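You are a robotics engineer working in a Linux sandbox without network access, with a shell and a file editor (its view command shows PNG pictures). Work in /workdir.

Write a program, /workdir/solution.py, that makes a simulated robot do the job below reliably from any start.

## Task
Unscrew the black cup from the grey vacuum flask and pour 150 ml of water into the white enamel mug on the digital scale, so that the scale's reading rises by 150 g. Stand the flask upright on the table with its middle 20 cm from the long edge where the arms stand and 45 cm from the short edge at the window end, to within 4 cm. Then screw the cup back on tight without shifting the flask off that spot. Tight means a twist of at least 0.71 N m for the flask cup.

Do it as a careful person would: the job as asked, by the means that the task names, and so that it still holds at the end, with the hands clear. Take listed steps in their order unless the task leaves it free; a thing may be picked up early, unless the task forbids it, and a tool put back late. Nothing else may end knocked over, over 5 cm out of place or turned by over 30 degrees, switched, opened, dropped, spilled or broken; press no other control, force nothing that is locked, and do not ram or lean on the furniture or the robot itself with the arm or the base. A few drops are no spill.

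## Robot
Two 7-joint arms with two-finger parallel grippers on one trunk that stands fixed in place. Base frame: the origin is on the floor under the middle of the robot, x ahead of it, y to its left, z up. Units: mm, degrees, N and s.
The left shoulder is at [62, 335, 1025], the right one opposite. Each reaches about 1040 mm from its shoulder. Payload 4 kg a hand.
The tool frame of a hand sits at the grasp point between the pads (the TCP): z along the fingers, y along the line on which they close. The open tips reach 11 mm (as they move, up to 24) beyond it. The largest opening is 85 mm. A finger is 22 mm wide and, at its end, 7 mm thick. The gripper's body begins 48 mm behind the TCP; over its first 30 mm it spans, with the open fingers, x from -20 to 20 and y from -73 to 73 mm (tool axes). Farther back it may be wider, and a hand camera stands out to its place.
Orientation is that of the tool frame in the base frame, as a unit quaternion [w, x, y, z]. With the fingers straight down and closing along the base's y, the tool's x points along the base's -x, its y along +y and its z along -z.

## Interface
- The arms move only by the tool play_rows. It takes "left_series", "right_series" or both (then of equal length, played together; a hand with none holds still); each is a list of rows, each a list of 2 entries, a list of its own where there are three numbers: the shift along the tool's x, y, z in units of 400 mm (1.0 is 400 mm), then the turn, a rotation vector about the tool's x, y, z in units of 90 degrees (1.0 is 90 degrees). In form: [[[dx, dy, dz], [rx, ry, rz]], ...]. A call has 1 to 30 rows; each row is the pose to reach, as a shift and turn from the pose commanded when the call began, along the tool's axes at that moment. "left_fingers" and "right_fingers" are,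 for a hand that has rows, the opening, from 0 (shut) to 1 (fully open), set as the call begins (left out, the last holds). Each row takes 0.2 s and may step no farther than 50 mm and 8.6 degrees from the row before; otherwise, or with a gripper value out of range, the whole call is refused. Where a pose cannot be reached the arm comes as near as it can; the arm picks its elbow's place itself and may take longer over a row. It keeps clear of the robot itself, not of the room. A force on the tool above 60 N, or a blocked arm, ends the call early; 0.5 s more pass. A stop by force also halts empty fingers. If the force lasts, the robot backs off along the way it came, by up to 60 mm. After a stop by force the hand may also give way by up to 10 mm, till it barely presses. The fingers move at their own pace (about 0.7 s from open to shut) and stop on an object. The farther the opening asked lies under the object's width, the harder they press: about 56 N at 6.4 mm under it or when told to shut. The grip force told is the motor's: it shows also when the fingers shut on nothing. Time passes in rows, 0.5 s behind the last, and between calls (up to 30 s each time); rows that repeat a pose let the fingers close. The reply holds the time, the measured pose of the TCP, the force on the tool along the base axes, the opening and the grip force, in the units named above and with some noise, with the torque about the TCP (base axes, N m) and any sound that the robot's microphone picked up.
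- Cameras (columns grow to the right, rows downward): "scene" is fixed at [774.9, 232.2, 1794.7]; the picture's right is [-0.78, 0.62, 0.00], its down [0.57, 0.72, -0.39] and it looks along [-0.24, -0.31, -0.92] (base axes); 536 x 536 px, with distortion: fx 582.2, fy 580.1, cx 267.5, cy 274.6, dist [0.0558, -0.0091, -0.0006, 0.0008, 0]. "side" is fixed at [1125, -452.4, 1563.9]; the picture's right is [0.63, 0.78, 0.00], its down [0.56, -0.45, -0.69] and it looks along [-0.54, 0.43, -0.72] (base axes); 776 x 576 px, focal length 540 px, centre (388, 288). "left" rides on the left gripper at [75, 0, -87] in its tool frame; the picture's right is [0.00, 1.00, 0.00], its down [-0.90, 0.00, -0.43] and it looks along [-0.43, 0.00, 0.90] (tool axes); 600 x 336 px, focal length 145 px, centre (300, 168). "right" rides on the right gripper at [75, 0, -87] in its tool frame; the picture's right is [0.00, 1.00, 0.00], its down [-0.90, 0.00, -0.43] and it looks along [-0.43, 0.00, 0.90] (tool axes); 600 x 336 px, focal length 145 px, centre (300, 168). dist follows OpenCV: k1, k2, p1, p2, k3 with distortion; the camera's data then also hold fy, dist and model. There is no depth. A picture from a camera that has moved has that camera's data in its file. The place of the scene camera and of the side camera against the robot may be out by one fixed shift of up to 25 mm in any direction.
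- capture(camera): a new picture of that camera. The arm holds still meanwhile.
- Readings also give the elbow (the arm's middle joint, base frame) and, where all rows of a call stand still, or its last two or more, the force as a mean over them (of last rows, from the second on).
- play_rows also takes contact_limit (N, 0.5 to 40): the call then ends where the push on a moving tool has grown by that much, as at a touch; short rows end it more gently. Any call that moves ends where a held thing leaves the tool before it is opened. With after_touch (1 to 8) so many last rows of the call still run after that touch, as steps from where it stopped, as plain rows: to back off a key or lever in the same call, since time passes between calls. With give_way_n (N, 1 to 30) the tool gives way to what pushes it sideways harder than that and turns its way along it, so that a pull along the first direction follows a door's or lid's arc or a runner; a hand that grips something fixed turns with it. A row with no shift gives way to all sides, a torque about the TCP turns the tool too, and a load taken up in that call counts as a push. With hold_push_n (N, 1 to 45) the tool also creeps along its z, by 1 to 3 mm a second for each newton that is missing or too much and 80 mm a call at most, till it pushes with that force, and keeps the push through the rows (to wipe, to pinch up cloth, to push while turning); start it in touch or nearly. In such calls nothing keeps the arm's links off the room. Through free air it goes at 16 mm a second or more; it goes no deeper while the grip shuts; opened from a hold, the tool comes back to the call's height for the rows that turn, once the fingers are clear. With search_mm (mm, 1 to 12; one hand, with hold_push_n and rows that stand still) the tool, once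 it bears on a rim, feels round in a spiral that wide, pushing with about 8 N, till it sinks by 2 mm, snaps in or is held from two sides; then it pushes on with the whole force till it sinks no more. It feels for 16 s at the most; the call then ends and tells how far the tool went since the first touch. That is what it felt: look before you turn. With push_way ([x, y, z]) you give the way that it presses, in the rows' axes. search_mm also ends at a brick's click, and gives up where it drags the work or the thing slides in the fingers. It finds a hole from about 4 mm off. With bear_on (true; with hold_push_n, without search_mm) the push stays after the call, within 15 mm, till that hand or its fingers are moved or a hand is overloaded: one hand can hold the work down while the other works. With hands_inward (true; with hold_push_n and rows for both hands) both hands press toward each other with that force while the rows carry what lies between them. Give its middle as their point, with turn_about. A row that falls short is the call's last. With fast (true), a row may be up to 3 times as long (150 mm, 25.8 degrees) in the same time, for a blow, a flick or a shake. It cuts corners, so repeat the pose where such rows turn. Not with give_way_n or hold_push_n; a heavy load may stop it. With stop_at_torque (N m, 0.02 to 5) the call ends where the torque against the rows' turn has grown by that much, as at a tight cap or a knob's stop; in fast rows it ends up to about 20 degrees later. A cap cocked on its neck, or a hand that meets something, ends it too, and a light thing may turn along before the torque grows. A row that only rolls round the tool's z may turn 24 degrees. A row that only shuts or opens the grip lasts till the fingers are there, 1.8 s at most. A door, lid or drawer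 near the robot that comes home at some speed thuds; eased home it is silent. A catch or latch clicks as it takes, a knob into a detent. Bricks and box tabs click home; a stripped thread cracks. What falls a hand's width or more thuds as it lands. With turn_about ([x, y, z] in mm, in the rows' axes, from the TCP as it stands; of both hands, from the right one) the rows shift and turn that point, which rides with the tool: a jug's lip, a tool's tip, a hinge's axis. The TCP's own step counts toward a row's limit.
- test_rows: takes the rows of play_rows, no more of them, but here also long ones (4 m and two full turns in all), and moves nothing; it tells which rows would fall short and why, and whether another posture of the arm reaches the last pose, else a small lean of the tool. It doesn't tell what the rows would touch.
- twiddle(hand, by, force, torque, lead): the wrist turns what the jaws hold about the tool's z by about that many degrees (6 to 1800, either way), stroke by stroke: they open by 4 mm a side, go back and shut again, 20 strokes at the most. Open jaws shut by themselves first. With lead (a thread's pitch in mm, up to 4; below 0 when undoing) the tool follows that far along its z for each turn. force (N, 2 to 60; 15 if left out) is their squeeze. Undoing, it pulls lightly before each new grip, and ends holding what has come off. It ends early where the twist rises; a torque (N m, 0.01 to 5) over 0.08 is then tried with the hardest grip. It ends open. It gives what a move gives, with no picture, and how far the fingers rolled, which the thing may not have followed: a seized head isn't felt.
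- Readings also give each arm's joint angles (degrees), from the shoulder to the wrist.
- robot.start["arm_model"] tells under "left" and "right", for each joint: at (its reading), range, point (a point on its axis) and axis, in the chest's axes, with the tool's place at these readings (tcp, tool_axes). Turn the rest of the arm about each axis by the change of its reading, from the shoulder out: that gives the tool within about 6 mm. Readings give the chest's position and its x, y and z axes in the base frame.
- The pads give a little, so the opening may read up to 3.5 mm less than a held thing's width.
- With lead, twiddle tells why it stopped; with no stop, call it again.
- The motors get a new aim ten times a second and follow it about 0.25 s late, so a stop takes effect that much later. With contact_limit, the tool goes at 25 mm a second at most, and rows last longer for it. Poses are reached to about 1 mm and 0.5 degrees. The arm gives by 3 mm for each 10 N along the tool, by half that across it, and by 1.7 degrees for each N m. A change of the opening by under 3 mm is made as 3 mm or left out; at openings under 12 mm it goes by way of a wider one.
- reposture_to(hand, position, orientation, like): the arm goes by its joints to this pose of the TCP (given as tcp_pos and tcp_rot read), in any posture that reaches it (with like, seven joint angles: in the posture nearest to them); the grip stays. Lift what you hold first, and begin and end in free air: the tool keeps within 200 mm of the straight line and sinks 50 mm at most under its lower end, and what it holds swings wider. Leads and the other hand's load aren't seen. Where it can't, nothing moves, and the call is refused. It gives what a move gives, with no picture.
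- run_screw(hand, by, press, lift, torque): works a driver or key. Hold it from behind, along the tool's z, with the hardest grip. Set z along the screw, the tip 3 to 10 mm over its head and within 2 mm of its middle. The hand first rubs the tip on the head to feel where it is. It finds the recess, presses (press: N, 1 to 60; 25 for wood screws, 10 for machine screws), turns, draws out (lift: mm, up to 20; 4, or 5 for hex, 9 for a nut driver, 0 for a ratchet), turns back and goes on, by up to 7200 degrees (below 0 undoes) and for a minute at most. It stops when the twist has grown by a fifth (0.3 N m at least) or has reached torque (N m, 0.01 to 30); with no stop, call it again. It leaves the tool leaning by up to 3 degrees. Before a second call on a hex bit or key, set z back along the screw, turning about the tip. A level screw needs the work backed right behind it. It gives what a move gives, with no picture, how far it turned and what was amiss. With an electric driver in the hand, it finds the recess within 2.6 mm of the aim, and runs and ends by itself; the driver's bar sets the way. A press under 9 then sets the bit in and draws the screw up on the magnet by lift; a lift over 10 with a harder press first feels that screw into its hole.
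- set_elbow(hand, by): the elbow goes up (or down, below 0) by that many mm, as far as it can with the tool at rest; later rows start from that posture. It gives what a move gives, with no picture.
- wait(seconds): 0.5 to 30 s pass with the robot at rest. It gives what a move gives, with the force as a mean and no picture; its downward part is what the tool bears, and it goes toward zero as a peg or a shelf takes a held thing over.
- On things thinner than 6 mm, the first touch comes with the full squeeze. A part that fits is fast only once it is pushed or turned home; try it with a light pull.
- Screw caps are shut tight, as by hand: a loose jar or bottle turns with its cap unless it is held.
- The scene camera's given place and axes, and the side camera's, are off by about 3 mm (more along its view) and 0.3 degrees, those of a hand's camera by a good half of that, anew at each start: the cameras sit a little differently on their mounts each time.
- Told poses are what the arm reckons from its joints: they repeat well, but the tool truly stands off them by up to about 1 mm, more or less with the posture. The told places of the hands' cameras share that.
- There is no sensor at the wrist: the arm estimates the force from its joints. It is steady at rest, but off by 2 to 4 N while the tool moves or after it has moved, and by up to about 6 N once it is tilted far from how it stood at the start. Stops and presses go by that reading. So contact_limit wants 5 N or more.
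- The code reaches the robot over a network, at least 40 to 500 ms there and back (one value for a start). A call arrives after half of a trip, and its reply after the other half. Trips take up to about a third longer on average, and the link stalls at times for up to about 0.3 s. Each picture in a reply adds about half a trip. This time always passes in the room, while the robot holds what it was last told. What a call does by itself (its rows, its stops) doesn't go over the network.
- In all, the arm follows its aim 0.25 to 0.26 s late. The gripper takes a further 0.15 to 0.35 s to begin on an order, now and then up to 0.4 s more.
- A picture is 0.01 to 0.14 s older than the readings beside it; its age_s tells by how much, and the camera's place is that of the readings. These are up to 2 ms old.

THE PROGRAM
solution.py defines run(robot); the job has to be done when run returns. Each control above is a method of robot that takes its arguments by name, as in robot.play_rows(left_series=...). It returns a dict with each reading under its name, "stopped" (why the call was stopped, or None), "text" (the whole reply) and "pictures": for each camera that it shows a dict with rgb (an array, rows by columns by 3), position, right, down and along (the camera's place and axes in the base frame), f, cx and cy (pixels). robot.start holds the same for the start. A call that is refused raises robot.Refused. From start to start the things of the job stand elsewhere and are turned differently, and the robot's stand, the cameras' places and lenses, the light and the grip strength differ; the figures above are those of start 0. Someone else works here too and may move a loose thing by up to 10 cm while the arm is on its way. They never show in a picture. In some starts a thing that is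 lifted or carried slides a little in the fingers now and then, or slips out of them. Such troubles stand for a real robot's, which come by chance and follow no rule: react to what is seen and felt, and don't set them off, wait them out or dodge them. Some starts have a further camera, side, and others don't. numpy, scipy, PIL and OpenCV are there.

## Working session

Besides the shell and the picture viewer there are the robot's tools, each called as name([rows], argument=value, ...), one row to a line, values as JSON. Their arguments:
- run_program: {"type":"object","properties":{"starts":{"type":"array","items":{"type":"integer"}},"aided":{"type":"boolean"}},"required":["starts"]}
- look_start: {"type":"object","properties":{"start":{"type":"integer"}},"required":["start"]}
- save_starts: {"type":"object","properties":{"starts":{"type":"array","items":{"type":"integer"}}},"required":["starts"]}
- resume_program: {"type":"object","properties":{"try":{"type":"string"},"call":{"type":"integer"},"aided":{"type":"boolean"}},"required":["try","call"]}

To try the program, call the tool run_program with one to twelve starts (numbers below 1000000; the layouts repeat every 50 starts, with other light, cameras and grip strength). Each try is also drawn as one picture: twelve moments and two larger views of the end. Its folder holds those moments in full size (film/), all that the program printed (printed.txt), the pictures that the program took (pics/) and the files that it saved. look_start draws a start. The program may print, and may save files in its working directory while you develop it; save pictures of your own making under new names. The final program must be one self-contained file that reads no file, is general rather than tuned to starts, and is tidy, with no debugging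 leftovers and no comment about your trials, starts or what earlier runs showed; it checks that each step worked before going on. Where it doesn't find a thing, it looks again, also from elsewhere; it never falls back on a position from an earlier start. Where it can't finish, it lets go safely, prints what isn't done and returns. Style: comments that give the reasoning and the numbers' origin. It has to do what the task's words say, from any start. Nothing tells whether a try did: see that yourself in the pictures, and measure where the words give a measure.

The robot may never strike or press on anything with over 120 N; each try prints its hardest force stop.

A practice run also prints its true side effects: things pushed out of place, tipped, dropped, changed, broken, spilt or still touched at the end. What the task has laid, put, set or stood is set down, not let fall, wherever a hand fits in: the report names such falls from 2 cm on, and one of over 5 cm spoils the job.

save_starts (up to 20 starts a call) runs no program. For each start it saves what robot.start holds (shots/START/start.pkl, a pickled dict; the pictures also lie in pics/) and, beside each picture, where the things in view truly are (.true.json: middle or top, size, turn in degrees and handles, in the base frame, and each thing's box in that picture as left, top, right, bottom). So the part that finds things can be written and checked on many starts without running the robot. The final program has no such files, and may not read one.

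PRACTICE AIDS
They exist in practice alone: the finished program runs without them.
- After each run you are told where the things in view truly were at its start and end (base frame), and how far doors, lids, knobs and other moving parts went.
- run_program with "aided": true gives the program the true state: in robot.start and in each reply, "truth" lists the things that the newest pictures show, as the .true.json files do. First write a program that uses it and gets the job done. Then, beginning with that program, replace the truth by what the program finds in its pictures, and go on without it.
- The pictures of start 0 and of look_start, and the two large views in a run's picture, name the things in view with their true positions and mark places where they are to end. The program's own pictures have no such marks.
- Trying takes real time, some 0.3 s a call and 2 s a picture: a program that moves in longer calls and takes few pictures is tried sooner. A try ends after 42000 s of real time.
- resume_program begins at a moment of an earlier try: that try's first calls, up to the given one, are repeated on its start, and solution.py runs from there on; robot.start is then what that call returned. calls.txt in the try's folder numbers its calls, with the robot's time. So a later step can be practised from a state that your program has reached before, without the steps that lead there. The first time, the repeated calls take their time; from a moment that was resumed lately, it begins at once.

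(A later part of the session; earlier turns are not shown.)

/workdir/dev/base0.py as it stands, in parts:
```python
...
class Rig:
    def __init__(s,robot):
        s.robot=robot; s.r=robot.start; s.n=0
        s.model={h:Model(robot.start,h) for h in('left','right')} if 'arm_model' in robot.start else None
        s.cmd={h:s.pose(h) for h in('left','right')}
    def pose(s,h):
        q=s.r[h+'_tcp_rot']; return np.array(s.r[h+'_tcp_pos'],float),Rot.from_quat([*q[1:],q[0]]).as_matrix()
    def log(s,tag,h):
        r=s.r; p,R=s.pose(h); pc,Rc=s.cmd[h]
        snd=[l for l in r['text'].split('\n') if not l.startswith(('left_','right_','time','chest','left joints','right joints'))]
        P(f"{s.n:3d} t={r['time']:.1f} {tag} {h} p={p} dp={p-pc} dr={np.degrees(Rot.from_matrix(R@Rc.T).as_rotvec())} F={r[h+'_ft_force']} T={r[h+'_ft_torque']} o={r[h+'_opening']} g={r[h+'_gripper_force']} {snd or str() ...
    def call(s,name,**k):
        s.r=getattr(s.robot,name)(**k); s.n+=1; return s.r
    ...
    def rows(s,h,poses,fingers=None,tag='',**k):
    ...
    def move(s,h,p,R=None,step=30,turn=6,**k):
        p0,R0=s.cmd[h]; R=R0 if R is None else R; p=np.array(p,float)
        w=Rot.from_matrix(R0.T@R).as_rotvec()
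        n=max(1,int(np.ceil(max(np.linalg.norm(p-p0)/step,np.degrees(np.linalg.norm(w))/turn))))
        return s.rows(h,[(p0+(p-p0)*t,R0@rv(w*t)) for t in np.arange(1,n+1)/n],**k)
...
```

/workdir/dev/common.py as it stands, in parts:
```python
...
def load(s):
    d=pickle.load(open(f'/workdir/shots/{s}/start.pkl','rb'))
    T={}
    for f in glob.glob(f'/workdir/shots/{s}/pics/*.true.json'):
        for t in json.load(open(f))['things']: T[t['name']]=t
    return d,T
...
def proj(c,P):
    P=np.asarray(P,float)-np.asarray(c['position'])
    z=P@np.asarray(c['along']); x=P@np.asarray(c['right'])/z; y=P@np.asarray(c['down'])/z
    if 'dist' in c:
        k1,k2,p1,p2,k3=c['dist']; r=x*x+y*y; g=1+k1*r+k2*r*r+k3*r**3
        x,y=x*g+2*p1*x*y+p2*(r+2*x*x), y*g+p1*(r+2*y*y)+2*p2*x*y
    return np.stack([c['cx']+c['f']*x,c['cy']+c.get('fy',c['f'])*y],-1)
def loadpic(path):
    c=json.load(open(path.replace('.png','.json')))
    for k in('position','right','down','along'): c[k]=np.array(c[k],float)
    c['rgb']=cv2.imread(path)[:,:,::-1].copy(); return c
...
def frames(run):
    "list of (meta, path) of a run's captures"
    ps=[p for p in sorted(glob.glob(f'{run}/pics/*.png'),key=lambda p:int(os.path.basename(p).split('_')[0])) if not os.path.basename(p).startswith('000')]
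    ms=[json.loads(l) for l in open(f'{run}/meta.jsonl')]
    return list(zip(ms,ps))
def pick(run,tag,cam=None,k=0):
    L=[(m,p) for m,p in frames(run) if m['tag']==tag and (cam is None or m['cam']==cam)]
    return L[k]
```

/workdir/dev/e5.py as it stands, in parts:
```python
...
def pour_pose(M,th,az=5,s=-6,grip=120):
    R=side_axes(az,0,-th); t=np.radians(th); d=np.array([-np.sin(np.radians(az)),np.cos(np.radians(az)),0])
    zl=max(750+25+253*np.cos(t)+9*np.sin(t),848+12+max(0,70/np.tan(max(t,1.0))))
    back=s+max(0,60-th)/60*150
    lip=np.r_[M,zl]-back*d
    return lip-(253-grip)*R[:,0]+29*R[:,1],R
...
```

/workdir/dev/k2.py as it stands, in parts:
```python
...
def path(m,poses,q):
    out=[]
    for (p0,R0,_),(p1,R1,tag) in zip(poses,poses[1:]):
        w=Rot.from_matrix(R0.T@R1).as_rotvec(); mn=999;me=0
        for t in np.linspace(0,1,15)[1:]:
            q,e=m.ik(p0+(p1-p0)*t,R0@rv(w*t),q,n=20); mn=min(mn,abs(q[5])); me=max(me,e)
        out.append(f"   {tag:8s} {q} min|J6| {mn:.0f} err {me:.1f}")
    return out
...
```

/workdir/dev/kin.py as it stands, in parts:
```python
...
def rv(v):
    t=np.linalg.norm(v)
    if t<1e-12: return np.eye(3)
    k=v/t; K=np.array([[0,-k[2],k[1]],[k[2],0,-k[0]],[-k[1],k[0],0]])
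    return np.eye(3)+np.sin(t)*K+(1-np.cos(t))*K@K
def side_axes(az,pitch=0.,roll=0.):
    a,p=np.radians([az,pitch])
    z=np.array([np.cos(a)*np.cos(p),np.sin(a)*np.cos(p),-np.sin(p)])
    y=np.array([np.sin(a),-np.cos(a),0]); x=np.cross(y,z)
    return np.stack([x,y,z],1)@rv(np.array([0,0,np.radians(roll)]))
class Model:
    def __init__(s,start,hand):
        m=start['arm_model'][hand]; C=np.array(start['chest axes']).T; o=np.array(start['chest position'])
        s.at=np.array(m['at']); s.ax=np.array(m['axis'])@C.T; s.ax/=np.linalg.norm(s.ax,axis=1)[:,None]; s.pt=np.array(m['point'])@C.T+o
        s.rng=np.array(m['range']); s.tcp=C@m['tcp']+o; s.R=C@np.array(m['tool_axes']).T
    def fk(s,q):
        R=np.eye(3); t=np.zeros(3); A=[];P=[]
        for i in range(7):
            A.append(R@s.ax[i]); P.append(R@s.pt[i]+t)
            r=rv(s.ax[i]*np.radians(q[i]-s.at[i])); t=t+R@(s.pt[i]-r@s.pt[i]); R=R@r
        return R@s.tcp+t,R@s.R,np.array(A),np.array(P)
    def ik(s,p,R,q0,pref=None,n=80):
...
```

```bash
cd /workdir && cat > dev/k3.py <<'E'
import sys,re; sys.path.insert(0,'dev')
from common import *; from kin import *
np.set_printoptions(precision=1,suppress=True,linewidth=200)
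exec(open('dev/e5.py').read().split('def run')[0])
d,T=load(0); Z=np.array([0,0,1.]); m=Model(d,'right'); ml=Model(d,'left')
def tau(m,q,load):
    p,R,A,P=m.fk(q); S,E,W=P[1],P[3],P[5]; z=R[:,2]
    ms=[(1,1.164,S+(E-S)*100/421),(2,1.164,S+(E-S)*328/421),(3,.93,E+(W-E)*75/314),(4,.678,E+(W-E)*272/314),(5,.678,W+45*z),(6,.5,W+136*z),(6,1.05,W+222*z),(6,load/9.81,p)]
    return np.array([sum(A[j]@np.cross(c-P[j],-9.81*kg*Z) for k,kg,c in ms if k>=j)/1000 for j in range(7)]),E
if __name__=='__main__':
    for s in (11,62,24,25,8,30,66,84):
        o=[]
        for l in open(f'runs/010_start{s}/log.txt'):
            if l.startswith(('J lift','J az5')):
                q=eval(re.search(r'\[.*?\]',l)[0]); o.append(f"{tau(m,q,8)[0][1]:.1f}:{l.split()[-2]}")
        print(s,*o)
    print(tau(m,[-11.7, 100.4, -75.4, 27.1, -32.4, 32.6, 117.5],4))
    C=np.array([700,-500.]); M=C+[218,605]
    for name,(p,R) in [(f'pour{az}',pour_pose(M,85,az)) for az in (5,-15,-35,-55)]+[(f'goal{az}',(np.r_[C+[200,450],895],side_axes(az))) for az in (45,25,5)]+[('far',(np.array([990,-30,895]),side_axes(25)))]:
        print(name,p)
        for pref in (-75,-60,-40,0,40,60):
            q,e=m.ik(p,R,[20,50,0,70,0,-30,0],pref=pref,n=150); t,E=tau(m,q,8); print('   ',q.round(),f'{e:.0f}',t[1:4],E.round())
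E
python3 dev/k3.py
```

```text
11 30.2:-0.9 34.4:-0.2 35.1:-1.4 36.0:-11.0
62 37.4:-24.9 34.3:0.2 35.1:-3.0 36.0:-10.0 36.8:0.0
24 25.9:-0.5 34.3:-0.1 35.2:-0.7 36.0:0.2 36.9:-18.9
25 32.4:-0.5 34.4:-0.1 35.2:0.4 36.0:-3.8 36.9:-17.4
8 33.3:-0.3 34.4:0.3 35.2:0.3 36.1:-34.0
30 34.4:-3.5 34.3:0.2 35.1:-1.7 36.0:-9.4 36.8:0.0
66 25.3:0.1 34.3:1.7 35.2:-0.2 36.1:-34.9
84 27.2:1.8 34.3:1.3 35.2:0.6 36.0:-1.9 36.8:-5.2 37.7:0.0
(array([ 0. , 33.7,  8.4,  1.4,  2.1, -2.1,  0. ]), array([ 464. , -424.3,  954.9]))
pour5 [929.2 -23.5 883.4]
    [  3.  98. -75.  57.  10. -58. 155.] 0 [35.6  9.9  1.6] [ 477. -316.  969.]
    [  6.  92. -60.  57.   2. -59. 144.] 0 [36.   8.9  5.7] [ 479. -298. 1016.]
    [ 11.  85. -40.  58.  -9. -58. 130.] 0 [36.7  6.3 10.1] [ 472. -258. 1067.]
    [ 26.  78.   0.  59. -28. -50. 104.] 0 [37.  -1.4 13.5] [ 431. -152. 1112.]
    [ 43.  83.  40.  60. -43. -37.  77.] 0 [35.4 -9.6  9.6] [ 371.  -51. 1074.]
    [ 49.  89.  60.  60. -47. -28.  61.] 0 [ 34.2 -12.6   5.2] [ 342.  -18. 1024.]
pour-15 [884.6 -19.6 883.4]
    [ 17.  99. -75.  48.  -1. -81. 158.] 0 [36.3  5.5  2.4] [ 461. -215.  968.]
    [ 19.  93. -60.  48. -14. -80. 150.] 0 [36.5  4.7  6. ] [ 460. -200. 1006.]
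    [ 24.  87. -40.  48. -31. -76. 141.] 0 [36.8  2.6  9.8] [ 448. -169. 1048.]
    [ 37.  81.   0.  49. -63. -62. 127.] 0 [36.4 -3.8 12.6] [ 397.  -87. 1087.]
    [ 50.  85.  40.  50. -96. -43. 123.] 0 [ 34.6 -10.6   8.7] [ 332.  -11. 1055.]
    [  56.   91.   60.   51. -119.  -33.  128.] 0 [ 33.4 -13.    4.5] [ 303.   13. 1013.]
pour-35 [844.   -0.7 883.4]
    [ 46. 102. -75.   4. -13. -80. 163.] 181 [36.6 -4.5  4.3] [352. -40. 940.]
    [ 46. 103. -59.   4. -28. -79. 163.] 176 [36.5 -4.4  7.5] [353. -41. 937.]
    [ 45. 103. -38.   4. -50. -78. 164.] 167 [36.3 -4.4 10.8] [354. -44. 933.]
    [ 44. 103.   4.   4.  87.  79. -13.] 152 [35.9 -5.  12.3] [361. -52. 931.]
    [ 41. 103.  47.   4.  45.  83. -11.] 128 [35.2 -5.8  7.1] [373. -67. 927.]
    [ 41. 101.  67.   4.  25.  85. -12.] 133 [35.2 -6.1  3.5] [377. -69. 936.]
pour-55 [812.3  31.  883.4]
    [ 68. 115. -50.   4. 103.  97. 173.] 882 [30.6 -3.3  6.8] [210.  23. 852.]
    [ 62. 117. -37.   4. 100.  97. 173.] 859 [30.1 -3.7  8.1] [244.  -3. 835.]
    [ 54. 117. -20.   4.  95.  96. 173.] 842 [30.5 -4.1  9.3] [285. -31. 833.]
    [ 46. 118.   5.   4.  83. 100. 173.] 836 [30.3 -4.5  8.8] [320. -65. 827.]
    [ 21. 109.  66.   4.  33. 115.  28.] 576 [31.4 -5.2  1.8] [ 433. -196.  883.]
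    [ 23. 103.  80.   4.  15. 115.   5.] 496 [32.3 -5.5  0.3] [ 440. -181.  924.]
goal45 [900. -50. 895.]
    [-18.  97. -75.  59. 101. -17. -12.] 0 [32.3 15.   0.4] [ 454. -470.  978.]
    [-16.  91. -60.  59.  86. -26. -11.] 0 [33.  14.1  4.3] [ 462. -453. 1026.]
    [-10.  83. -40.  59.  72. -38. -16.] 0 [34.1 11.7  8.7] [ 469. -412. 1078.]
    [  6.  76.  -0.  60.  49. -58. -31.] 0 [36.   4.1 12.6] [ 467. -296. 1124.]
    [ 22.  81.  40.  61.  24. -72. -51.] 0 [36.  -4.   9.7] [ 448. -178. 1085.]
    [ 29.  88.  60.  62.  10. -75. -64.] 0 [35.4 -7.1  5.9] [ 433. -135. 1034.]
goal25 [900. -50. 895.]
    [-14.  97. -75.  72.  25. -37.  62.] 0 [31.8 14.5  0.2] [ 463. -441.  978.]
    [-11.  89. -60.  72.  25. -42.  45.] 0 [32.5 13.5  4.4] [ 471. -419. 1037.]
    [ -4.  80. -40.  72.  22. -48.  26.] 0 [33.7 10.4  8.8] [ 472. -368. 1100.]
    [ 15.  72.  -0.  73.  12. -56.  -7.] 0 [35.3  1.5 12.4] [ 448. -233. 1153.]
    [ 35.  78.  40.  74.   0. -59. -39.] 0 [34.3 -7.7  9.2] [ 403. -101. 1108.]
    [ 42.  86.  60.  75.  -7. -58. -57.] 0 [ 33.1 -11.3   5.1] [ 376.  -53. 1047.]
goal5 [900. -50. 895.]
    [ -2.  97. -75.  69.  10. -64.  72.] 0 [33.5 11.5  1.1] [ 477. -358.  978.]
    [  0.  89. -60.  69.   2. -65.  59.] 0 [34.1 10.4  5.1] [ 481. -336. 1035.]
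    [  7.  81. -40.  70.  -8. -64.  43.] 0 [34.9  7.3  9.3] [ 472. -287. 1096.]
    [ 25.  73.   0.  71. -25. -56.  14.] 0 [35.5 -1.3 12.4] [ 426. -163. 1148.]
    [ 45.  79.  40.  72. -35. -42. -16.] 0 [ 33.5 -10.2   8.9] [ 359.  -45. 1104.]
    [ 52.  87.  60.  72. -37. -34. -35.] 0 [ 32.  -13.6   4.7] [ 325.   -4. 1044.]
far [990 -30 895]
    [ -2.  98. -75.  42.  40. -22.  42.] 0 [37.5 10.4  2.2] [ 477. -357.  974.]
    [ -1.  93. -60.  42.  37. -25.  29.] 0 [37.8  9.7  6.4] [ 480. -344. 1007.]
    [  3.  88. -40.  42.  32. -30.  14.] 0 [38.3  7.8 11.1] [ 480. -315. 1045.]
    [ 15.  82.  -0.  43.  18. -37. -14.] 0 [39.1  1.6 15.2] [ 465. -231. 1080.]
    [ 27.  86.  40.  45.   2. -40. -41.] 0 [38.7 -5.1 11.5] [ 437. -146. 1051.]
    [ 32.  91.  60.  45.  -6. -40. -55.] 0 [38.1 -7.6  6.9] [ 422. -116. 1014.]
```

```bash
cd /workdir && cat > dev/k4.py <<'E'
import sys; sys.path.insert(0,'dev')
from k3 import *
def follow(m,q,a,b,load,n=10):
    w=Rot.from_matrix(a[1].T@b[1]).as_rotvec(); mx=0;me=0
    for t in np.linspace(0,1,n+1)[1:]:
        q,e=m.ik(a[0]+(b[0]-a[0])*t,a[1]@rv(w*t),q,n=20); tq,E=tau(m,q,load); mx=max(mx,tq[1]); me=max(me,e)
    return q,mx,me,E
for C in ([700,-500],[700,-600],[600,-600],[600,-500]):
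  C=np.array(C,float); M=C+[218,605]
  for az,j3 in ((-5,55),(-15,55),(-15,75)):
    print(C,az,j3)
    P=[((np.r_[C+[120,420],895],side_axes(45)),8),(pour_pose(M,0,az),8),(pour_pose(M,60,az),8),(pour_pose(M,80,az),8),(pour_pose(M,100,az),6.5),(pour_pose(M,0,az),6.5),((np.r_[C+[200,450],895],side_axes(20)),6.5)]
    q,e=m.ik(*P[0][0],[20,50,0,70,0,-30,0],pref=j3,n=150); o=[]; q0=q;E0=tau(m,q,8)[1]
    for i,((a,_),(b,l)) in enumerate(zip(P,P[1:])):
        q,mx,me,E=follow(m,q,a,b,l); o.append(f'{mx:.1f}'+('!' if me>1 else ''))
        if i==3: q1,E1=q,E
    print('    ',*o,q0.round(),E0.round(),q1.round(),E1.round())
E
python3 dev/k4.py
```

```text
[ 700. -500.] -5 55
     31.9 33.3 33.3 32.1 31.9 32.2 [ 32.  83.  55.  84.  13. -90. -57.] [ 419. -116. 1074.] [ 55.  89.  66.  58. -90. -20. 113.] [ 306.   11. 1025.]
[ 700. -500.] -15 55
     31.7 34.6 34.6 33.6 33.3 31.7 [ 32.  83.  55.  84.  13. -90. -57.] [ 419. -116. 1074.] [  51.   83.   42.   50. -100.  -41.  142.] [ 327.   -8. 1069.]
[ 700. -500.] -15 75
     30.2 32.8 32.7 31.6 31.4 31.3 [ 38.  95.  75.  84.  -3. -92. -75.] [395. -79. 985.] [ 59. 107. 110.  50. -33.  28.  18.] [281.   5. 897.]
[ 700. -600.] -5 55
     31.3 31.0 30.1 28.9 30.4 31.7 [ 21.  83.  55.  83.  19. -99. -56.] [ 452. -187. 1073.] [ 56.  99.  87.  73. -33. -14.  35.] [302.   6. 950.]
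[ 700. -600.] -15 55
     31.0 31.0 31.0 29.9 29.7 31.5 [ 21.  83.  55.  83.  19. -99. -56.] [ 452. -187. 1073.] [ 55.  86.  60.  68. -89. -26. 114.] [ 309.    8. 1052.]
[ 700. -600.] -15 75
     29.9 29.1 29.1 28.4 28.2 30.4 [  27.   95.   75.   83.    0. -101.  -74.] [ 436. -147.  985.] [ 60. 104.  96.  68. -17.   7.  12.] [277.  14. 917.]
[ 600. -600.] -5 55
     27.2 27.0 25.7 24.3 26.6 27.6 [  26.   81.   55.  104.   20. -114.  -50.] [ 438. -156. 1085.] [ 67.  93.  76.  94. -34. -26.  43.] [230.  53. 993.]
[ 600. -600.] -15 55
     27.0 26.3 26.3 25.0 25.6 27.6 [  26.   81.   55.  104.   20. -114.  -50.] [ 438. -156. 1085.] [ 68.  84.  62.  89. -76. -28.  94.] [ 227.   54. 1066.]
[ 600. -600.] -15 75
     25.5 23.1 23.1 22.9 22.7 25.6 [  34.   98.   77.  105.   -6. -115.  -78.] [ 410. -105.  960.] [ 74. 104.  90.  90.  -9.  -1.   5.] [186.  57. 918.]
[ 600. -500.] -5 55
     27.7 27.6 27.3 26.0 27.4 28.2 [  39.   81.   55.  105.   11. -105.  -53.] [ 389.  -75. 1085.] [ 73.  96.  81.  81. -69. -11.  75.] [195.  65. 973.]
[ 600. -500.] -15 55
     27.2 29.6 29.5 28.7 28.4 27.7 [  39.   81.   55.  105.   11. -105.  -53.] [ 389.  -75. 1085.] [ 65.  78.  46.  74. -93. -42. 125.] [ 242.   41. 1105.]
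[ 600. -500.] -15 75
     25.5 26.2 26.2 25.8 25.5 26.5 [  47.   97.   75.  105.   -7. -105.  -77.] [352. -32. 970.] [ 75. 105.  96.  74. -22.  17.  16.] [174.  58. 908.]
```

```bash
cd /workdir && grep -n "carry right" runs/010_start11/log.txt | cut -c1-60; python3 - <<'E'
import pickle
d=pickle.load(open('/workdir/shots/0/start.pkl','rb'))
open('/workdir/dev/am.py','w').write('START='+repr({k:d[k] for k in('arm_model','chest axes','chest position')})+'\n')
E
cat > dev/e8.py <<'E'
def run(robot):
    print('arm_model' in robot.start)
    g=Rig(robot); g.model={h:Model(START,h) for h in('left','right')}
    def J(tag): print(tag,g.r['time'],g.r['right_joint angles'],g.r['right_elbow'],g.pose('right')[0]-g.cmd['right'][0],g.r['right_ft_force'][2],[l for l in g.r['text'].split('\n') if not l.startswith(('left','right_','time','chest','right joints'))])
    g.move('right',g.cmd['right'][0],side_axes(-10)); J('az')
    for by in (50,50,-50,50):
        try: g.call('set_elbow',hand='right',by=by); J(f'el{by}')
        except robot.Refused as e: print(e)
    p,R=g.cmd['right']
    for j3 in (5,20):
        q,e=g.model['right'].ik(p,R,g.r['right_joint angles'],pref=j3)
        g.call('reposture_to',hand='right',position=list(map(float,p)),orientation=np.roll(Rot.from_matrix(R).as_quat(),1).tolist(),like=q.tolist()); J(f'rp{j3}')
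    g.call('set_elbow',hand='right',by=1040-g.r['right_elbow'][2]); J('down')
    if g.r['right_joint angles'][2]<0: return
    M=np.array([918,105.])
    g.move('right',*pour_pose(M,0,-10),step=15); J('p0')
    g.rows('right',[pour_pose(M,t,-10) for t in range(4,53,4)]); J('p52')
    g.call('set_elbow',hand='right',by=1030-g.r['right_elbow'][2]); J('down')
    for a in (60,72,84,96,104): g.rows('right',[pour_pose(M,t,-10) for t in range(a-8,a+1,4)]); J(f'p{a}')
    for k in range(1,5):
        g.move('right',g.cmd['right'][0]+[15,0,0],step=5); J(f'out{k*15}')
        if g.pose('right')[0][2]-g.cmd['right'][0][2]<-3: break
E
(cat dev/kin.py dev/base0.py dev/am.py; sed '/^def run/,$d' dev/e5.py; cat dev/e8.py) > solution.py
```

```text
16: 19 t=46.0 carry right p=[829.8 -80.1 894.7] dp=[-0.2 -0.
```

resume_program(try="010_start11", call=19)

```text
start 11: the program ran to its end; ended at 76 s after 18 calls; force stops 0; side effects: flask tipped; flask is still touched; picture: runs/011_start11/film.png
truly, at the start (base frame, mm): vacuum flask middle [801.0, -163.0, 876.0], turned 55.0 degrees; enamel mug middle [918.0, 105.0, 808.0], turned -90.0 degrees; work table front top [860.0, 0.0, 750.0], turned -90.0 degrees
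truly, at the end (base frame, mm): vacuum flask middle [928.0, -3.0, 914.0], turned -12.0 degrees; enamel mug middle [918.0, 105.0, 808.0], turned -90.0 degrees; work table front top [860.0, 0.0, 750.0], turned -90.0 degrees; flask cup middle [946.0, 97.0, 888.0], turned -12.0 degrees; digital scale tare button middle [814.0, 65.0, 769.0], slid to -0.0 (shut 0.0, open 2.0); digital scale middle [900.0, 120.0, 759.0], turned -90.0 degrees; counting tub middle [1100.0, -200.0, 775.0], turned -87.0 degrees; heaped strip middle [1032.0, 273.0, 755.0], turned 1.0 degrees; heaped strip middle [1028.0, 285.0, 756.0], turned -38.0 degrees; heaped strip middle [1035.0, 282.0, 751.0], turned -60.0 degrees; heaped strip middle [1040.0, 284.0, 753.0], turned -38.0 degrees; heaped strip middle [1044.0, 289.0, 760.0], turned -53.0 degrees; heaped strip middle [1031.0, 292.0, 755.0], turned -48.0 degrees; rag middle [939.0, -330.0, 751.0], its own corners [[886.0, -257.0, 751.0], [895.0, -406.0, 751.0], [899.0, -409.0, 753.0], [886.0, -260.0, 753.0]], 53% lying open; heaped strip middle [1081.0, 278.0, 756.0], turned -52.0 degrees; heaped strip middle [1078.0, 293.0, 751.0], turned -12.0 degrees
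truly, parts that move: digital scale tare button slides from 0 (shut) to 2 (open) mm: -0 at the start, -0 to -0 on the way, -0 at the end
True
az 48.7 [20.4, 73.4, -23.3, 78.8, -34.9, -79.1, 34.8] [439.1, -195.0, 1147.0] [ 0.3 -0.3 -0.1] -10.1 []
el50 50.0 [27.2, 71.1, -10.5, 79.2, -41.8, -73.4, 27.4] [416.0, -153.0, 1162.0] [0.2 0.3 0.2] -8.4 ['right hand out of reach, approached as far as the arm can: row 1']
el50 51.0 [27.1, 71.1, -10.5, 79.2, -41.7, -73.4, 27.4] [417.0, -154.0, 1162.0] [ 0.4 -0.1  0.1] -8.4 ['right hand out of reach, approached as far as the arm can: row 1']
el-50 52.7 [13.7, 77.7, -36.9, 78.5, -26.0, -84.4, 43.6] [459.9, -239.1, 1118.1] [ 0.5 -0.5 -0.1] -8.4 []
el50 54.5 [27.1, 71.1, -10.6, 79.1, -41.8, -73.4, 27.4] [416.1, -153.9, 1162.0] [0.4 0.  0.3] -8.1 []
rp5 56.0 [36.3, 70.3, 6.0, 79.7, -49.7, -65.2, 18.7] [381.9, -100.1, 1166.2] [-0.2  0.3  0.2] -9.2 []
rp20 57.5 [44.0, 71.5, 20.0, 80.1, -55.7, -57.2, 11.8] [351.8, -56.1, 1156.0] [ 0.  -0.6 -0.2] -7.1 []
down 59.7 [62.9, 85.9, 60.6, 81.0, -70.2, -28.5, -8.8] [258.9, 40.1, 1050.1] [-0.1 -0.1  0. ] -7.6 []
p0 61.3 [56.0, 87.6, 60.7, 66.0, -83.5, -25.7, 8.1] [303.2, 14.0, 1037.0] [-0.46 -1.03  0.3 ] -7.3 []
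p52 64.7 [54.0, 88.3, 55.0, 57.1, -93.8, -30.1, 74.6] [313.9, 5.0, 1032.1] [-0.27 -0.32  0.08] -7.3 []
down 65.6 [53.7, 88.4, 54.3, 56.3, -94.9, -31.1, 76.6] [315.1, 4.0, 1031.1] [-0.07 -0.22  0.28] -8.8 []
p60 67.0 [52.7, 89.2, 52.0, 52.9, -96.1, -32.9, 87.5] [321.0, 0.1, 1026.0] [ 0.18 -0.1   0.89] -9.0 []
p72 68.2 [53.2, 89.1, 53.1, 54.4, -95.6, -32.0, 97.9] [319.1, 1.8, 1026.1] [-0.42 -0.11 -0.53] -10.8 []
p84 69.4 [53.1, 87.5, 52.2, 55.1, -94.3, -32.1, 110.2] [319.1, 2.2, 1037.9] [-0.15  0.14  0.4 ] -8.3 []
p96 70.6 [53.0, 85.0, 50.6, 55.2, -94.1, -32.1, 125.0] [319.0, -0.0, 1056.0] [-0.2  -0.63 -0.64] -8.8 []
p104 72.0 [53.1, 83.9, 51.0, 54.3, -96.1, -31.8, 136.2] [318.3, 0.0, 1064.8] [ 0.65 -0.73 -0.01] -9.1 []
out15 73.4 [50.6, 84.4, 49.3, 50.0, -97.6, -32.5, 140.1] [332.0, -11.0, 1061.0] [-0.35 -0.43 -0.11] -10.1 []
out30 75.5 [47.7, 85.4, 46.9, 44.7, -99.4, -33.3, 145.2] [348.0, -24.0, 1054.2] [-0.35 -0.33 -5.21] -7.7 []
```

```bash
cd /workdir
python3 - <<'E'
import sys; sys.path.insert(0,'dev')
from common import *
ims=[]
for run,tag,k,h0,h1 in (('010_start30','pre170',0,-10,280),('008_start22','end',0,-10,280),('008_start22','pre75',0,-10,280),('008_start22','seat40',0,-10,280),('008_start22','free',1,-10,280),('008_start22','mugview',0,-10,280)):
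    m,p=pick('runs/'+run,tag,k=k); c=loadpic(p); F=np.array(m['truth']['vacuum flask']['centre']); F[2]=750
    d=F-c['position']; d[2]=0; D=np.linalg.norm(d); d/=D; s=np.array([d[1],-d[0],0]); print(tag,D,c['position'][2]-750)
    res=.3; u,v=np.meshgrid(np.arange(-48,48,res),np.arange(h1,h0,-res))
    # tangent points of a circle of radius |u|
    ang=np.arcsin(u/D); P=F+(u*np.cos(ang))[...,None]*s-(u*np.sin(ang))[...,None]*d+v[...,None]*[0,0,1]
    px=proj(c,P).astype(np.float32); im=cv2.remap(c['rgb'],px[...,0],px[...,1],cv2.INTER_CUBIC)
    im=(255*(im/255)**.7).astype(np.uint8)
    for h in range(0,280,10):
        y=int((h1-h)/res); cv2.putText(im,str(h),(0,y),0,.35,(255,255,0))
        for r in (-38,-29,29,38): cv2.circle(im,(int((r+48)/res),y),1,(255,0,0),-1)
    ims.append(im)
cv2.imwrite('dev/z.png',np.hstack(ims)[:,:,::-1])
E
```

```text
pre170 258.23975294288056 276.4000000000001
end 218.2415405004281 196.60000000000002
pre75 162.49467683588895 194.5
seat40 88.60524815156268 195.10000000000002
free 88.25825740405256 195.0
mugview 354.12136337702077 252.79999999999995
```

View /workdir/dev/z.png

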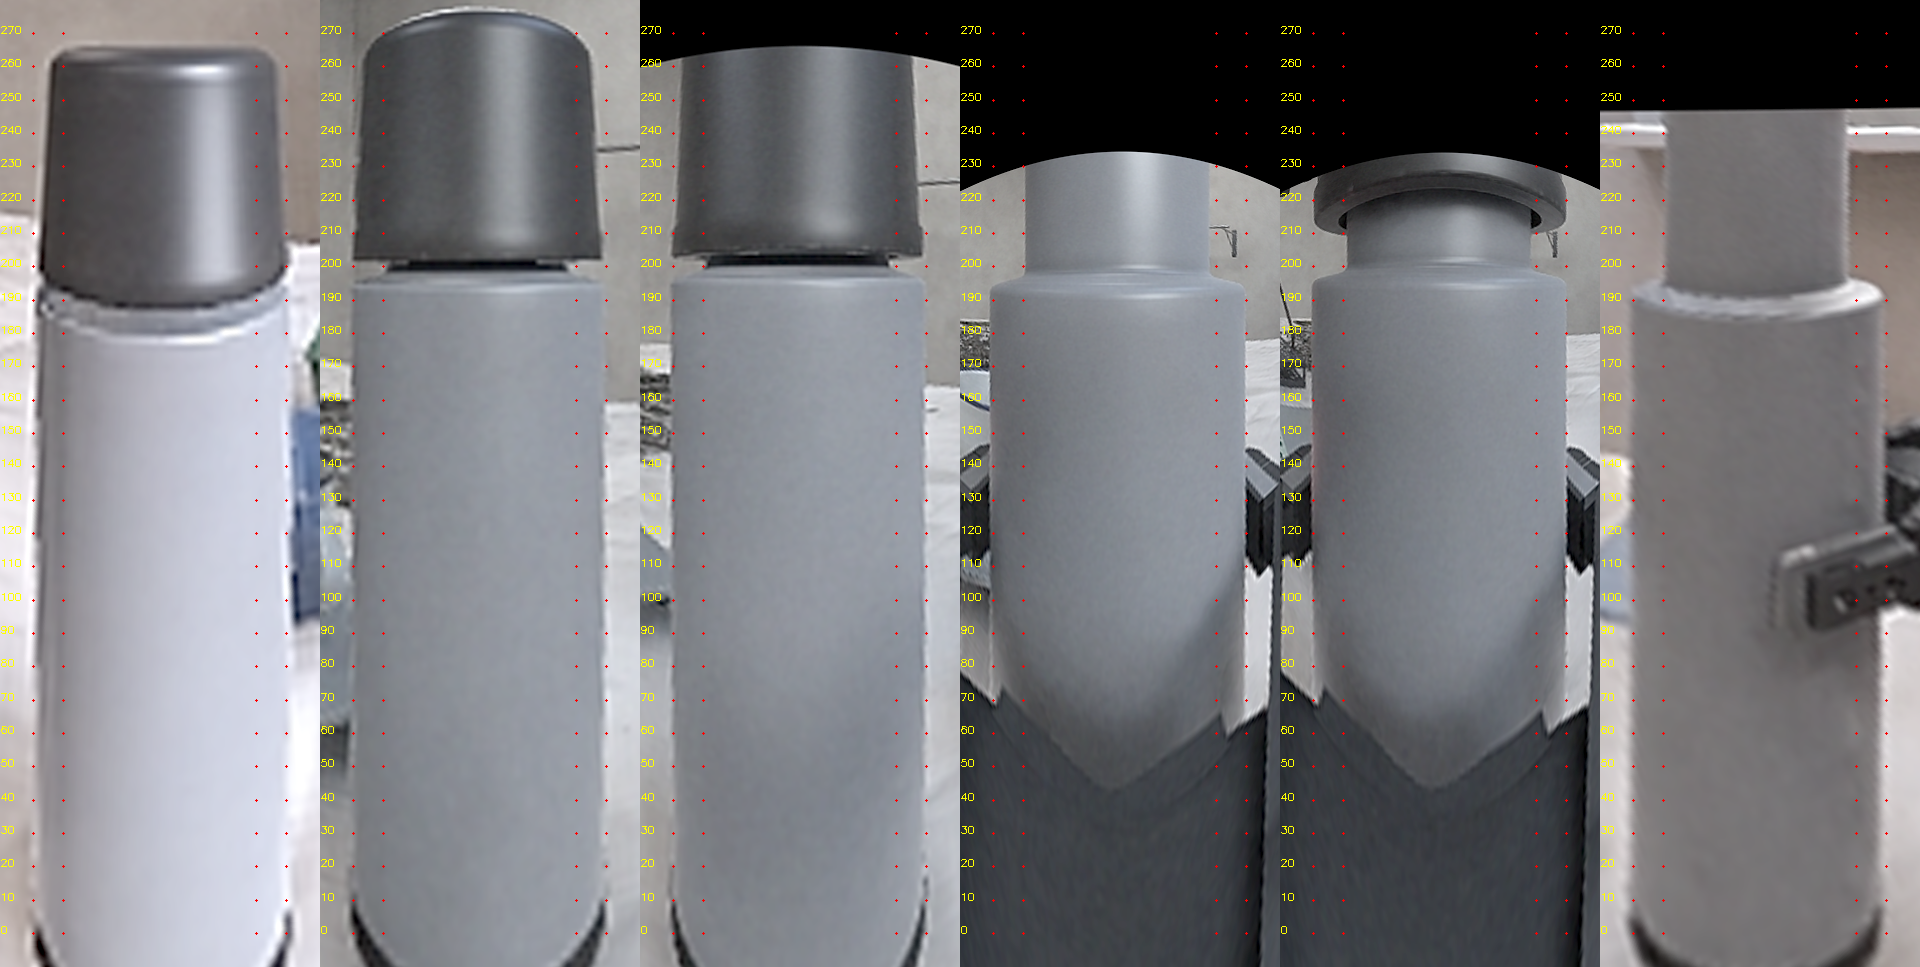

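```bash
cd /workdir && cat > dev/s_vision.py <<'E'
import cv2
import numpy as np
from scipy.ndimage import map_coordinates
from scipy.spatial.transform import Rotation

UP = np.array([0.0, 0.0, 1.0])
TABLE = 750.0


def unit(v):
    return v / np.linalg.norm(v, axis=-1, keepdims=True)


def lattice(origin, *spans):
    """Points round origin; each span is (direction, from, to, step)."""
    points = np.asarray(origin, float)[None]
    for way, low, high, step in spans:
        shifts = np.arange(low, high + step / 2, step)[:, None] * np.asarray(way, float)
        points = (points[:, None] + shifts).reshape(-1, 3)
    return points


class View:
    """One picture of a hand camera, with its geometry."""

    # Left half of the hand's own outline in its picture, for openings of 70 to 85 mm.
    OWN_HAND = np.array([(55, 336), (138, 236), (203, 222), (210, 198), (236, 181), (258, 186),
                         (260, 232), (258, 255)])

    def __init__(self, picture):
        self.rgb = np.asarray(picture["rgb"], np.float32)
        self.eye = np.array(picture["position"], float)
        self.axes = np.array([picture[k] for k in ("right", "down", "along")], float)
        self.focal = picture["f"]
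        self.centre = np.array([picture["cx"], picture["cy"]], float) - PIX
        self.clear = np.zeros(self.rgb.shape[:2], np.uint8)
        self.clear[3:-3, 3:-3] = 1
        mirrored = self.OWN_HAND[::-1] * (-1, 1) + (600, 0)
        cv2.fillPoly(self.clear, [np.vstack([self.OWN_HAND, mirrored]).astype(np.int32)], 0)
        # Brightness and two colour differences: grey on a grey wall differs mostly in tint.
        mix = np.float32([[1 / 3, 1 / 3, 1 / 3], [0.8, 0, -0.8], [-0.4, 0.8, -0.4]])
        self.tones = cv2.GaussianBlur(self.rgb @ mix.T, (0, 0), 0.8)

    def pixels(self, points):
        local = (points - self.eye) @ self.axes.T
        return self.centre + self.focal * local[..., :2] / np.maximum(local[..., 2:], 1.0)

    def nearest(self, image, pixels):
        col = np.clip(np.rint(pixels[..., 0]), 0, image.shape[1] - 1).astype(int)
        row = np.clip(np.rint(pixels[..., 1]), 0, image.shape[0] - 1).astype(int)
        return image[row, col]

    def sample(self, image, pixels):
        return cv2.remap(image, pixels.astype(np.float32), None, cv2.INTER_CUBIC, borderMode=cv2.BORDER_REPLICATE)

    def edge_field(self):
        """Edge direction as a doubled angle, of length near 1 on any clear edge: clutter averages to 0."""
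        dx, dy = (cv2.Sobel(self.tones, cv2.CV_32F, *order) / 8 for order in ((1, 0), (0, 1)))
        gradient = dx + 1j * dy
        return (gradient ** 2).sum(2) / ((dx * dx + dy * dy).sum(2) + G0 ** 2)

PIX=0.5; G0=3.0
class Shape:
    """A turned solid, of which the outline is matched with pictures.

    profile: (height, radius, dark) from the foot up; dark tells that the wall above that point is black
    (None: it is not drawn). bands: (height, radius, dark side, all round) of rings where the colour changes.
    """

    def __init__(self, profile, bands=()):
        walls, rings = [], []
        turns = np.radians(np.arange(5, 360, 10))
        slopes = [-np.pi / 2]
        for (h0, r0, dark), (h1, r1, _) in zip(profile, profile[1:]):
            slopes.append(np.arctan2(r0 - r1, h1 - h0))
            count = max(1, round(np.hypot(h1 - h0, 2 * (r1 - r0)) / 4))
            if dark is not None:
                walls += [(h0 + t * (h1 - h0), r0 + t * (r1 - r0), side, slopes[-1], dark)
                          for t in (np.arange(count) + 0.5) / count for side in (-1, 1)]
        slopes.append(np.pi / 2)
        for (h, r, dark), below, above in zip(profile, slopes, slopes[1:]):
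            if dark is not None and above > below + 0.2:
                rings += [(h, r, turn, below, above, dark, 0) for turn in turns]
        for h, r, dark_side in bands:
            rings += [(h, r, turn, 0, 0, dark_side, 1) for turn in turns if np.cos(turn) > 0]
        self.walls, self.rings = np.array(walls).T, np.array(rings).T

    def outline(self, view, foot, axis):
        """For K poses: outline pixels, their normals, whether each is in sight, and where black lies behind the normal."""
        foot, axis = np.broadcast_arrays(np.atleast_2d(foot)[:, None], np.atleast_2d(axis)[:, None])
        sight = view.eye - foot
        height = (sight * axis).sum(-1)
        across = sight - height[..., None] * axis
        distance = np.linalg.norm(across, axis=-1)
        u = unit(across)
        v = np.cross(axis, u)

        h, r, side, slope, wall_dark = self.walls
        cos = (r - np.tan(slope) * (height - h)) / distance
        wall_shown = np.abs(cos) < 0.95
        turn = side * np.arccos(np.clip(cos, -1, 1))
        radial = np.cos(turn)[..., None] * u + np.sin(turn)[..., None] * v
        wall_points = foot + h[:, None] * axis + r[:, None] * radial
        wall_ways = side[:, None] * (np.cos(slope)[:, None] * axis - np.sin(slope)[:, None] * radial)

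        h, r, turn, below, above, ring_dark, band = self.rings
        faces = [np.cos(s) * (distance * np.cos(turn) - r) + np.sin(s) * (height - h) > 0 for s in (below, above)]
        ring_shown = np.where(band > 0, faces[1], faces[0] != faces[1])
        radial = np.cos(turn)[:, None] * u + np.sin(turn)[:, None] * v
        ring_points = foot + h[:, None] * axis + r[:, None] * radial
        ring_ways = np.cross(axis, radial) * np.where(faces[1], 1, -1)[..., None]

        points = np.concatenate([wall_points, ring_points], 1)
        pixels = view.pixels(points)
        way = unit(view.pixels(points + 0.1 * np.concatenate([wall_ways, ring_ways], 1)) - pixels + 1e-9)
        shown = np.concatenate([wall_shown, ring_shown], 1) & (view.nearest(view.clear, pixels) > 0)
        return pixels, way[..., ::-1] * (-1, 1), shown, np.r_[wall_dark, ring_dark]

    def scores(self, views, feet, axis=UP):
        """How well each pose's outline lies on edges, from about 0 (chance) to 1."""
        feet, axis = np.broadcast_arrays(np.atleast_2d(feet), axis)
        total, count = np.zeros(len(feet)), np.zeros(len(feet))
        for view in views:
            field = view.edge_field()
            for i in range(0, len(feet), 1000):
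                part = slice(i, i + 1000)
                pixels, normals, shown, dark = self.outline(view, feet[part], axis[part])
                match = (view.nearest(field, pixels) * (normals[..., 0] - 1j * normals[..., 1]) ** 2).real
                outer, inner = (view.nearest(view.tones[..., 0], pixels + k * normals) for k in (1.2, -1.2))
                total[part] += (np.where(dark * (outer - inner) < 0, -np.abs(match) / 2, match) * shown).sum(1)
                count[part] += shown.sum(1)
        return total / (count + 15 * len(views))

    def fit(self, views, foot, axis, shifts, leans=(), pivot=0.0):
        """Draws the outline onto the nearest edges (Gauss-Newton with soft outlier weights).

        shifts and leans are the ways in which the foot and the axis may change, each as long as it is
        uncertain. The solid leans about the height pivot. Returns the foot, the axis and the score.
        """
        shifts, leans = np.reshape(shifts, (-1, 3)), np.reshape(leans, (-1, 3))
        size = len(shifts) + len(leans)

        def pose(x):
            leant = unit(axis + x[..., len(shifts):] @ leans)
            return foot + x[..., :len(shifts)] @ shifts + pivot * (axis - leant), leant

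        x = np.zeros(size)
        for reach in (4, 3, 2.5, 2, 2, 2):
            matrix, vector = np.eye(size), -x
            steps = np.arange(-reach - 1, reach + 1.1, 0.5)
            for view in views:
                trials = x + np.vstack([np.zeros(size), 0.01 * np.eye(size)])
                pixels, normals, shown, dark = self.outline(view, *pose(trials))
                if not shown[0].any():
                    continue
                pixels, normals, dark = pixels[:, shown[0]], normals[0, shown[0]], dark[shown[0]]
                jacobian = ((pixels[1:] - pixels[0]) * normals).sum(-1).T / 0.01
                line = pixels[0][:, None] + steps[:, None] * normals[:, None]
                along = (normals[:, ::-1] * (-1, 1))[:, None]
                tones = sum(view.sample(view.tones, line + k * along) for k in (-1.2, 0, 1.2)) / 3
                change = tones[:, 2:] - tones[:, :-2]
                strength = np.linalg.norm(change, axis=-1) * (dark[:, None] * change[..., 0] >= 0)
                before, middle, after = strength[:, :-2], strength[:, 1:-1], strength[:, 2:]
                peak = (middle > before) & (middle >= after)
                offsets = steps[2:-2] + 0.25 * (after - before) / np.maximum(2 * middle - before - after, 1e-6)
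                worth = peak * middle ** 2 / (middle ** 2 + 5 ** 2) / (1 + (3 * offsets / reach) ** 2)
                best = (np.arange(len(worth)), (worth * np.sqrt(middle)).argmax(1))
                weighted = jacobian.T * worth[best]
                matrix = matrix + weighted @ jacobian
                vector = vector + weighted @ offsets[best]
            x = x + np.linalg.solve(matrix, vector)
        foot, axis = pose(x)
        return foot, axis, self.scores(views, foot, axis)[0]

    def find(self, views, feet, axis, shifts, leans=(), pivot=0.0):
        """The best of the poses given, refined."""
        feet, axis = np.broadcast_arrays(feet, axis)
        order = np.argsort(-self.scores(views, feet, axis))[:4]
        return max((self.fit(views, feet[i], axis[i], shifts, leans, pivot) for i in order), key=lambda f: f[2])


BODY = [(0, 37.5, 1), (9, 38, 0), (190.5, 38, 0)]
CUP = [(0, 37.3, 1), (8, 37, 1), (58, 33.6, 1), (63.5, 31.6, 1), (66, 27, 1)]
SHUT_FLASK = Shape(BODY[:2] + [(190.5, 38, None)] + [(199 + h, r, d) for h, r, d in CUP], [(9, 38, -1), (199, 37.3, 1)])
OPEN_FLASK = Shape(BODY + [(196, 27.5, 0), (253, 27.5, 0)], [(9, 38, -1)])
LOOSE_CUP = Shape(CUP, [(0, 37.3, 0)])
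MUG = Shape([(0, 38, 0), (77, 41, 1), (78.5, 43, 1), (80, 42, 1)], [(77, 42, 1)])
E
cat > dev/t1.py <<'E'
import sys,time; sys.path.insert(0,'dev')
from common import *; from s_vision import *
np.set_printoptions(precision=1,suppress=True,linewidth=200)
X,Y=np.eye(3)[:2]
for run in sorted(glob.glob('runs/010*'))+sorted(glob.glob('runs/008*')):
    F=frames(run); V=[View(loadpic(p)) for m,p in F if m['tag'] in('survey','ready')]
    T={}; [T.update(m['truth']) for m,p in F[:3]]
    t=time.time(); G=lattice([0,0,750],(X,550,1100,5),(Y,-450,250,5)); s=SHUT_FLASK.scores(V,G); b=G[s.argmax()]; s2=s[np.linalg.norm(G-b,axis=1)>40].max()
    f,a,q=SHUT_FLASK.fit(V,b,UP,[20*X,20*Y]); o=f"{run[5:]} {time.time()-t:.1f}s FL {f[:2]-T['vacuum flask']['centre'][:2]} {q:.2f}/{s2:.2f}"
    G[:,2]=768; s=MUG.scores(V,G); b=G[s.argmax()]; s2=s[np.linalg.norm(G-b,axis=1)>40].max()
    f,a,q=MUG.fit(V,b,UP,[20*X,20*Y]); o+=f" MUG {f[:2]-T['enamel mug']['centre'][:2]} {q:.2f}/{s2:.2f}"
    for m,p in F[:9]:
        if m['tag'].startswith('pre') or m['tag']=='gripped':
            tr=np.r_[m['truth']['vacuum flask']['centre'][:2],750]
            f,a,q=SHUT_FLASK.find([View(loadpic(p))],lattice(tr+[1,2,0],(X,-30,30,3),(Y,-30,30,3)),UP,[20*X,20*Y]); o+=f" | {m['tag'][3:]} {(f-tr)[:2]} {q:.2f}"
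    print(o)
E
python3 dev/t1.py
```

```text
010_start11 4.5s FL [ 0.3 -2.2] 0.75/0.24 MUG [-2.3 13. ] 0.37/0.34 | 170 [ 1.9 -0.3] 0.77 | 90 [ 0.5 -1.2] 0.75 | 0 [-0.4 -1.9] 0.54 | pped [-0.3 -1.7] 0.51
010_start24 4.2s FL [-0.2  0.4] 0.74/0.26 MUG [-2.5 15.8] 0.35/0.33 | 170 [1.  1.2] 0.67 | 90 [1.1 1.1] 0.68 | 0 [0.5 0.3] 0.45 | pped [0.4 0.3] 0.39
010_start25 4.2s FL [-0.4 -2. ] 0.60/0.18 MUG [-1.2 12.1] 0.31/0.21 | 170 [ 0.3 -2.1] 0.76 | 90 [ 0.1 -2.5] 0.72 | 0 [-4.6 -4.4] 0.35 | pped [-0.4 -3. ] 0.54
010_start30 4.1s FL [ 2.1 -1.4] 0.66/0.23 MUG [-0.1 14.3] 0.33/0.24 | 170 [ 0.4 -1.7] 0.79 | 90 [-1.1 -1.9] 0.65 | 0 [-2.3 -2. ] 0.44 | pped [-2.2 -2.1] 0.48
010_start62 4.3s FL [4.1 0.1] 0.66/0.22 MUG [-0.  17.6] 0.31/0.24 | 170 [ 0.1 -1.9] 0.74 | 90 [-0.8 -2.8] 0.68 | 0 [ 5.6 -3.7] 0.33 | pped [-1.2 -1.7] 0.43
010_start66 4.2s FL [ 1.6 -3.2] 0.65/0.19 MUG [-143.2 -138.4] 0.28/0.22 | 170 [5.2 1. ] 0.66 | 90 [4.6 0.4] 0.65 | 0 [ 3.3 -1. ] 0.46 | pped [ 3.3 -1.2] 0.40
010_start8 4.0s FL [1.7 0.2] 0.68/0.22 MUG [ 0.  16.2] 0.28/0.25 | 170 [ 1.2 -0.4] 0.79 | 90 [ 0.4 -0.7] 0.70 | 0 [-0.  -0.9] 0.55 | pped [ 0.6 -1.3] 0.55
010_start84 4.2s FL [1.5 1.7] 0.76/0.21 MUG [-187.9 -199.6] 0.35/0.30 | 170 [2.7 1.4] 0.81 | 90 [ 1.3 -0.5] 0.67 | 0 [ 0.1 -2.7] 0.48 | pped [ 0.1 -2.6] 0.50
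008_start1 2.1s FL [ 0.3 -2.1] 0.71/0.28 MUG [-185.7 -206.8] 0.41/0.28 | 170 [ 1.8 -1.9] 0.78 | 75 [ 0.4 -3.2] 0.65 | 35 [-0.3 -3.7] 0.75 | 0 [-0.4 -3.8] 0.44 | pped [-0.3 -3.8] 0.53
008_start12 2.1s FL [ 1.4 -2.3] 0.67/0.36 MUG [-0.3 11.6] 0.36/0.35 | 170 [ 2.3 -1.9] 0.80 | 75 [ 1.7 -2.1] 0.68 | 35 [ 1.1 -2.9] 0.68 | 0 [ 0.8 -2.9] 0.45 | pped [ 0.4 -3.2] 0.45
008_start14 2.5s FL [-0.8 -0.8] 0.67/0.23 MUG [-177.9 -145.2] 0.41/0.33 | 170 [ 2.2 -2.2] 0.62 | 75 [ 1.3 -1.9] 0.62 | 35 [ 0.7 -2.7] 0.64 | 0 [16.2  2.5] 0.34 | pped [ 0.5 -2.5] 0.36
008_start17 2.4s FL [ 2.4 -2. ] 0.62/0.28 MUG [-125.8 -183.3] 0.39/0.28 | 170 [2.7 0.1] 0.78 | 75 [ 1.  -1.6] 0.63 | 35 [ 0.8 -2.2] 0.70 | 0 [ 0.1 -2.7] 0.48 | pped [ 0.  -2.3] 0.49
008_start2 2.4s FL [ 2.7 -3.6] 0.69/0.32 MUG [ 0.3 12.6] 0.33/0.36 | 170 [4.8 1.9] 0.80 | 75 [3.1 0.3] 0.68 | 35 [ 2.2 -0.7] 0.68 | 0 [ 1.8 -1.4] 0.47 | pped [ 1.5 -1.1] 0.43
008_start22 2.2s FL [ 2.7 -0.3] 0.64/0.30 MUG [ 1.6 15.9] 0.38/0.28 | 170 [4.  3.5] 0.80 | 75 [0.8 0.8] 0.62 | 35 [-0.1 -0.1] 0.66 | 0 [-1.2 -0.1] 0.44 | pped [-1.2 -0.4] 0.49
008_start23 2.2s FL [-0.2 -2.2] 0.68/0.38 MUG [-1.4 12.1] 0.37/0.31 | 170 [ 1.9 -0.7] 0.80 | 75 [ 1.3 -1.4] 0.66 | 35 [ 1.1 -2.1] 0.71 | 0 [ 1.1 -2. ] 0.59 | pped [ 1.2 -1.8] 0.63
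008_start3 2.2s FL [-0.4 -1.6] 0.70/0.29 MUG [-155.2 -215.1] 0.36/0.24 | 170 [ 3.  -0.2] 0.66 | 75 [ 2.6 -1.3] 0.64 | 35 [ 1.8 -2.3] 0.69 | 0 [ 1.6 -2.6] 0.53 | pped [ 1.6 -2.6] 0.58
008_start4 2.3s FL [ 0.9 -2.9] 0.71/0.29 MUG [-3.3 13.9] 0.33/0.32 | 170 [6.1 2.9] 0.73 | 75 [4.3 1.8] 0.66 | 35 [3.8 1.3] 0.64 | 0 [3.  0.8] 0.38 | pped [2.9 0.9] 0.39
008_start6 2.4s FL [ 1.6 -2.1] 0.75/0.29 MUG [ 0.7 14.3] 0.40/0.39 | 170 [ 2.8 -0.1] 0.76 | 75 [ 0.2 -2.3] 0.66 | 35 [-0.1 -2.6] 0.73 | 0 [-0.2 -2.7] 0.43 | pped [-0.  -2.3] 0.50
008_start7 2.3s FL [2.7 2.6] 0.66/0.38 MUG [ 0.7 16.4] 0.39/0.34 | 170 [3.9 3.4] 0.77 | 75 [1.1 0.7] 0.59 | 35 [-0.1 -0.5] 0.67 | 0 [16.7  5.5] 0.33 | pped [17.8  6.3] 0.32
008_start9 2.2s FL [4.  1.3] 0.69/0.32 MUG [ 1.5 15.8] 0.35/0.26 | 170 [2.3 0.5] 0.78 | 75 [ 1.4 -0.7] 0.63 | 35 [ 0.6 -1.6] 0.65 | 0 [ 0.4 -1.7] 0.38 | pped [ 0. -1.] 0.43
```

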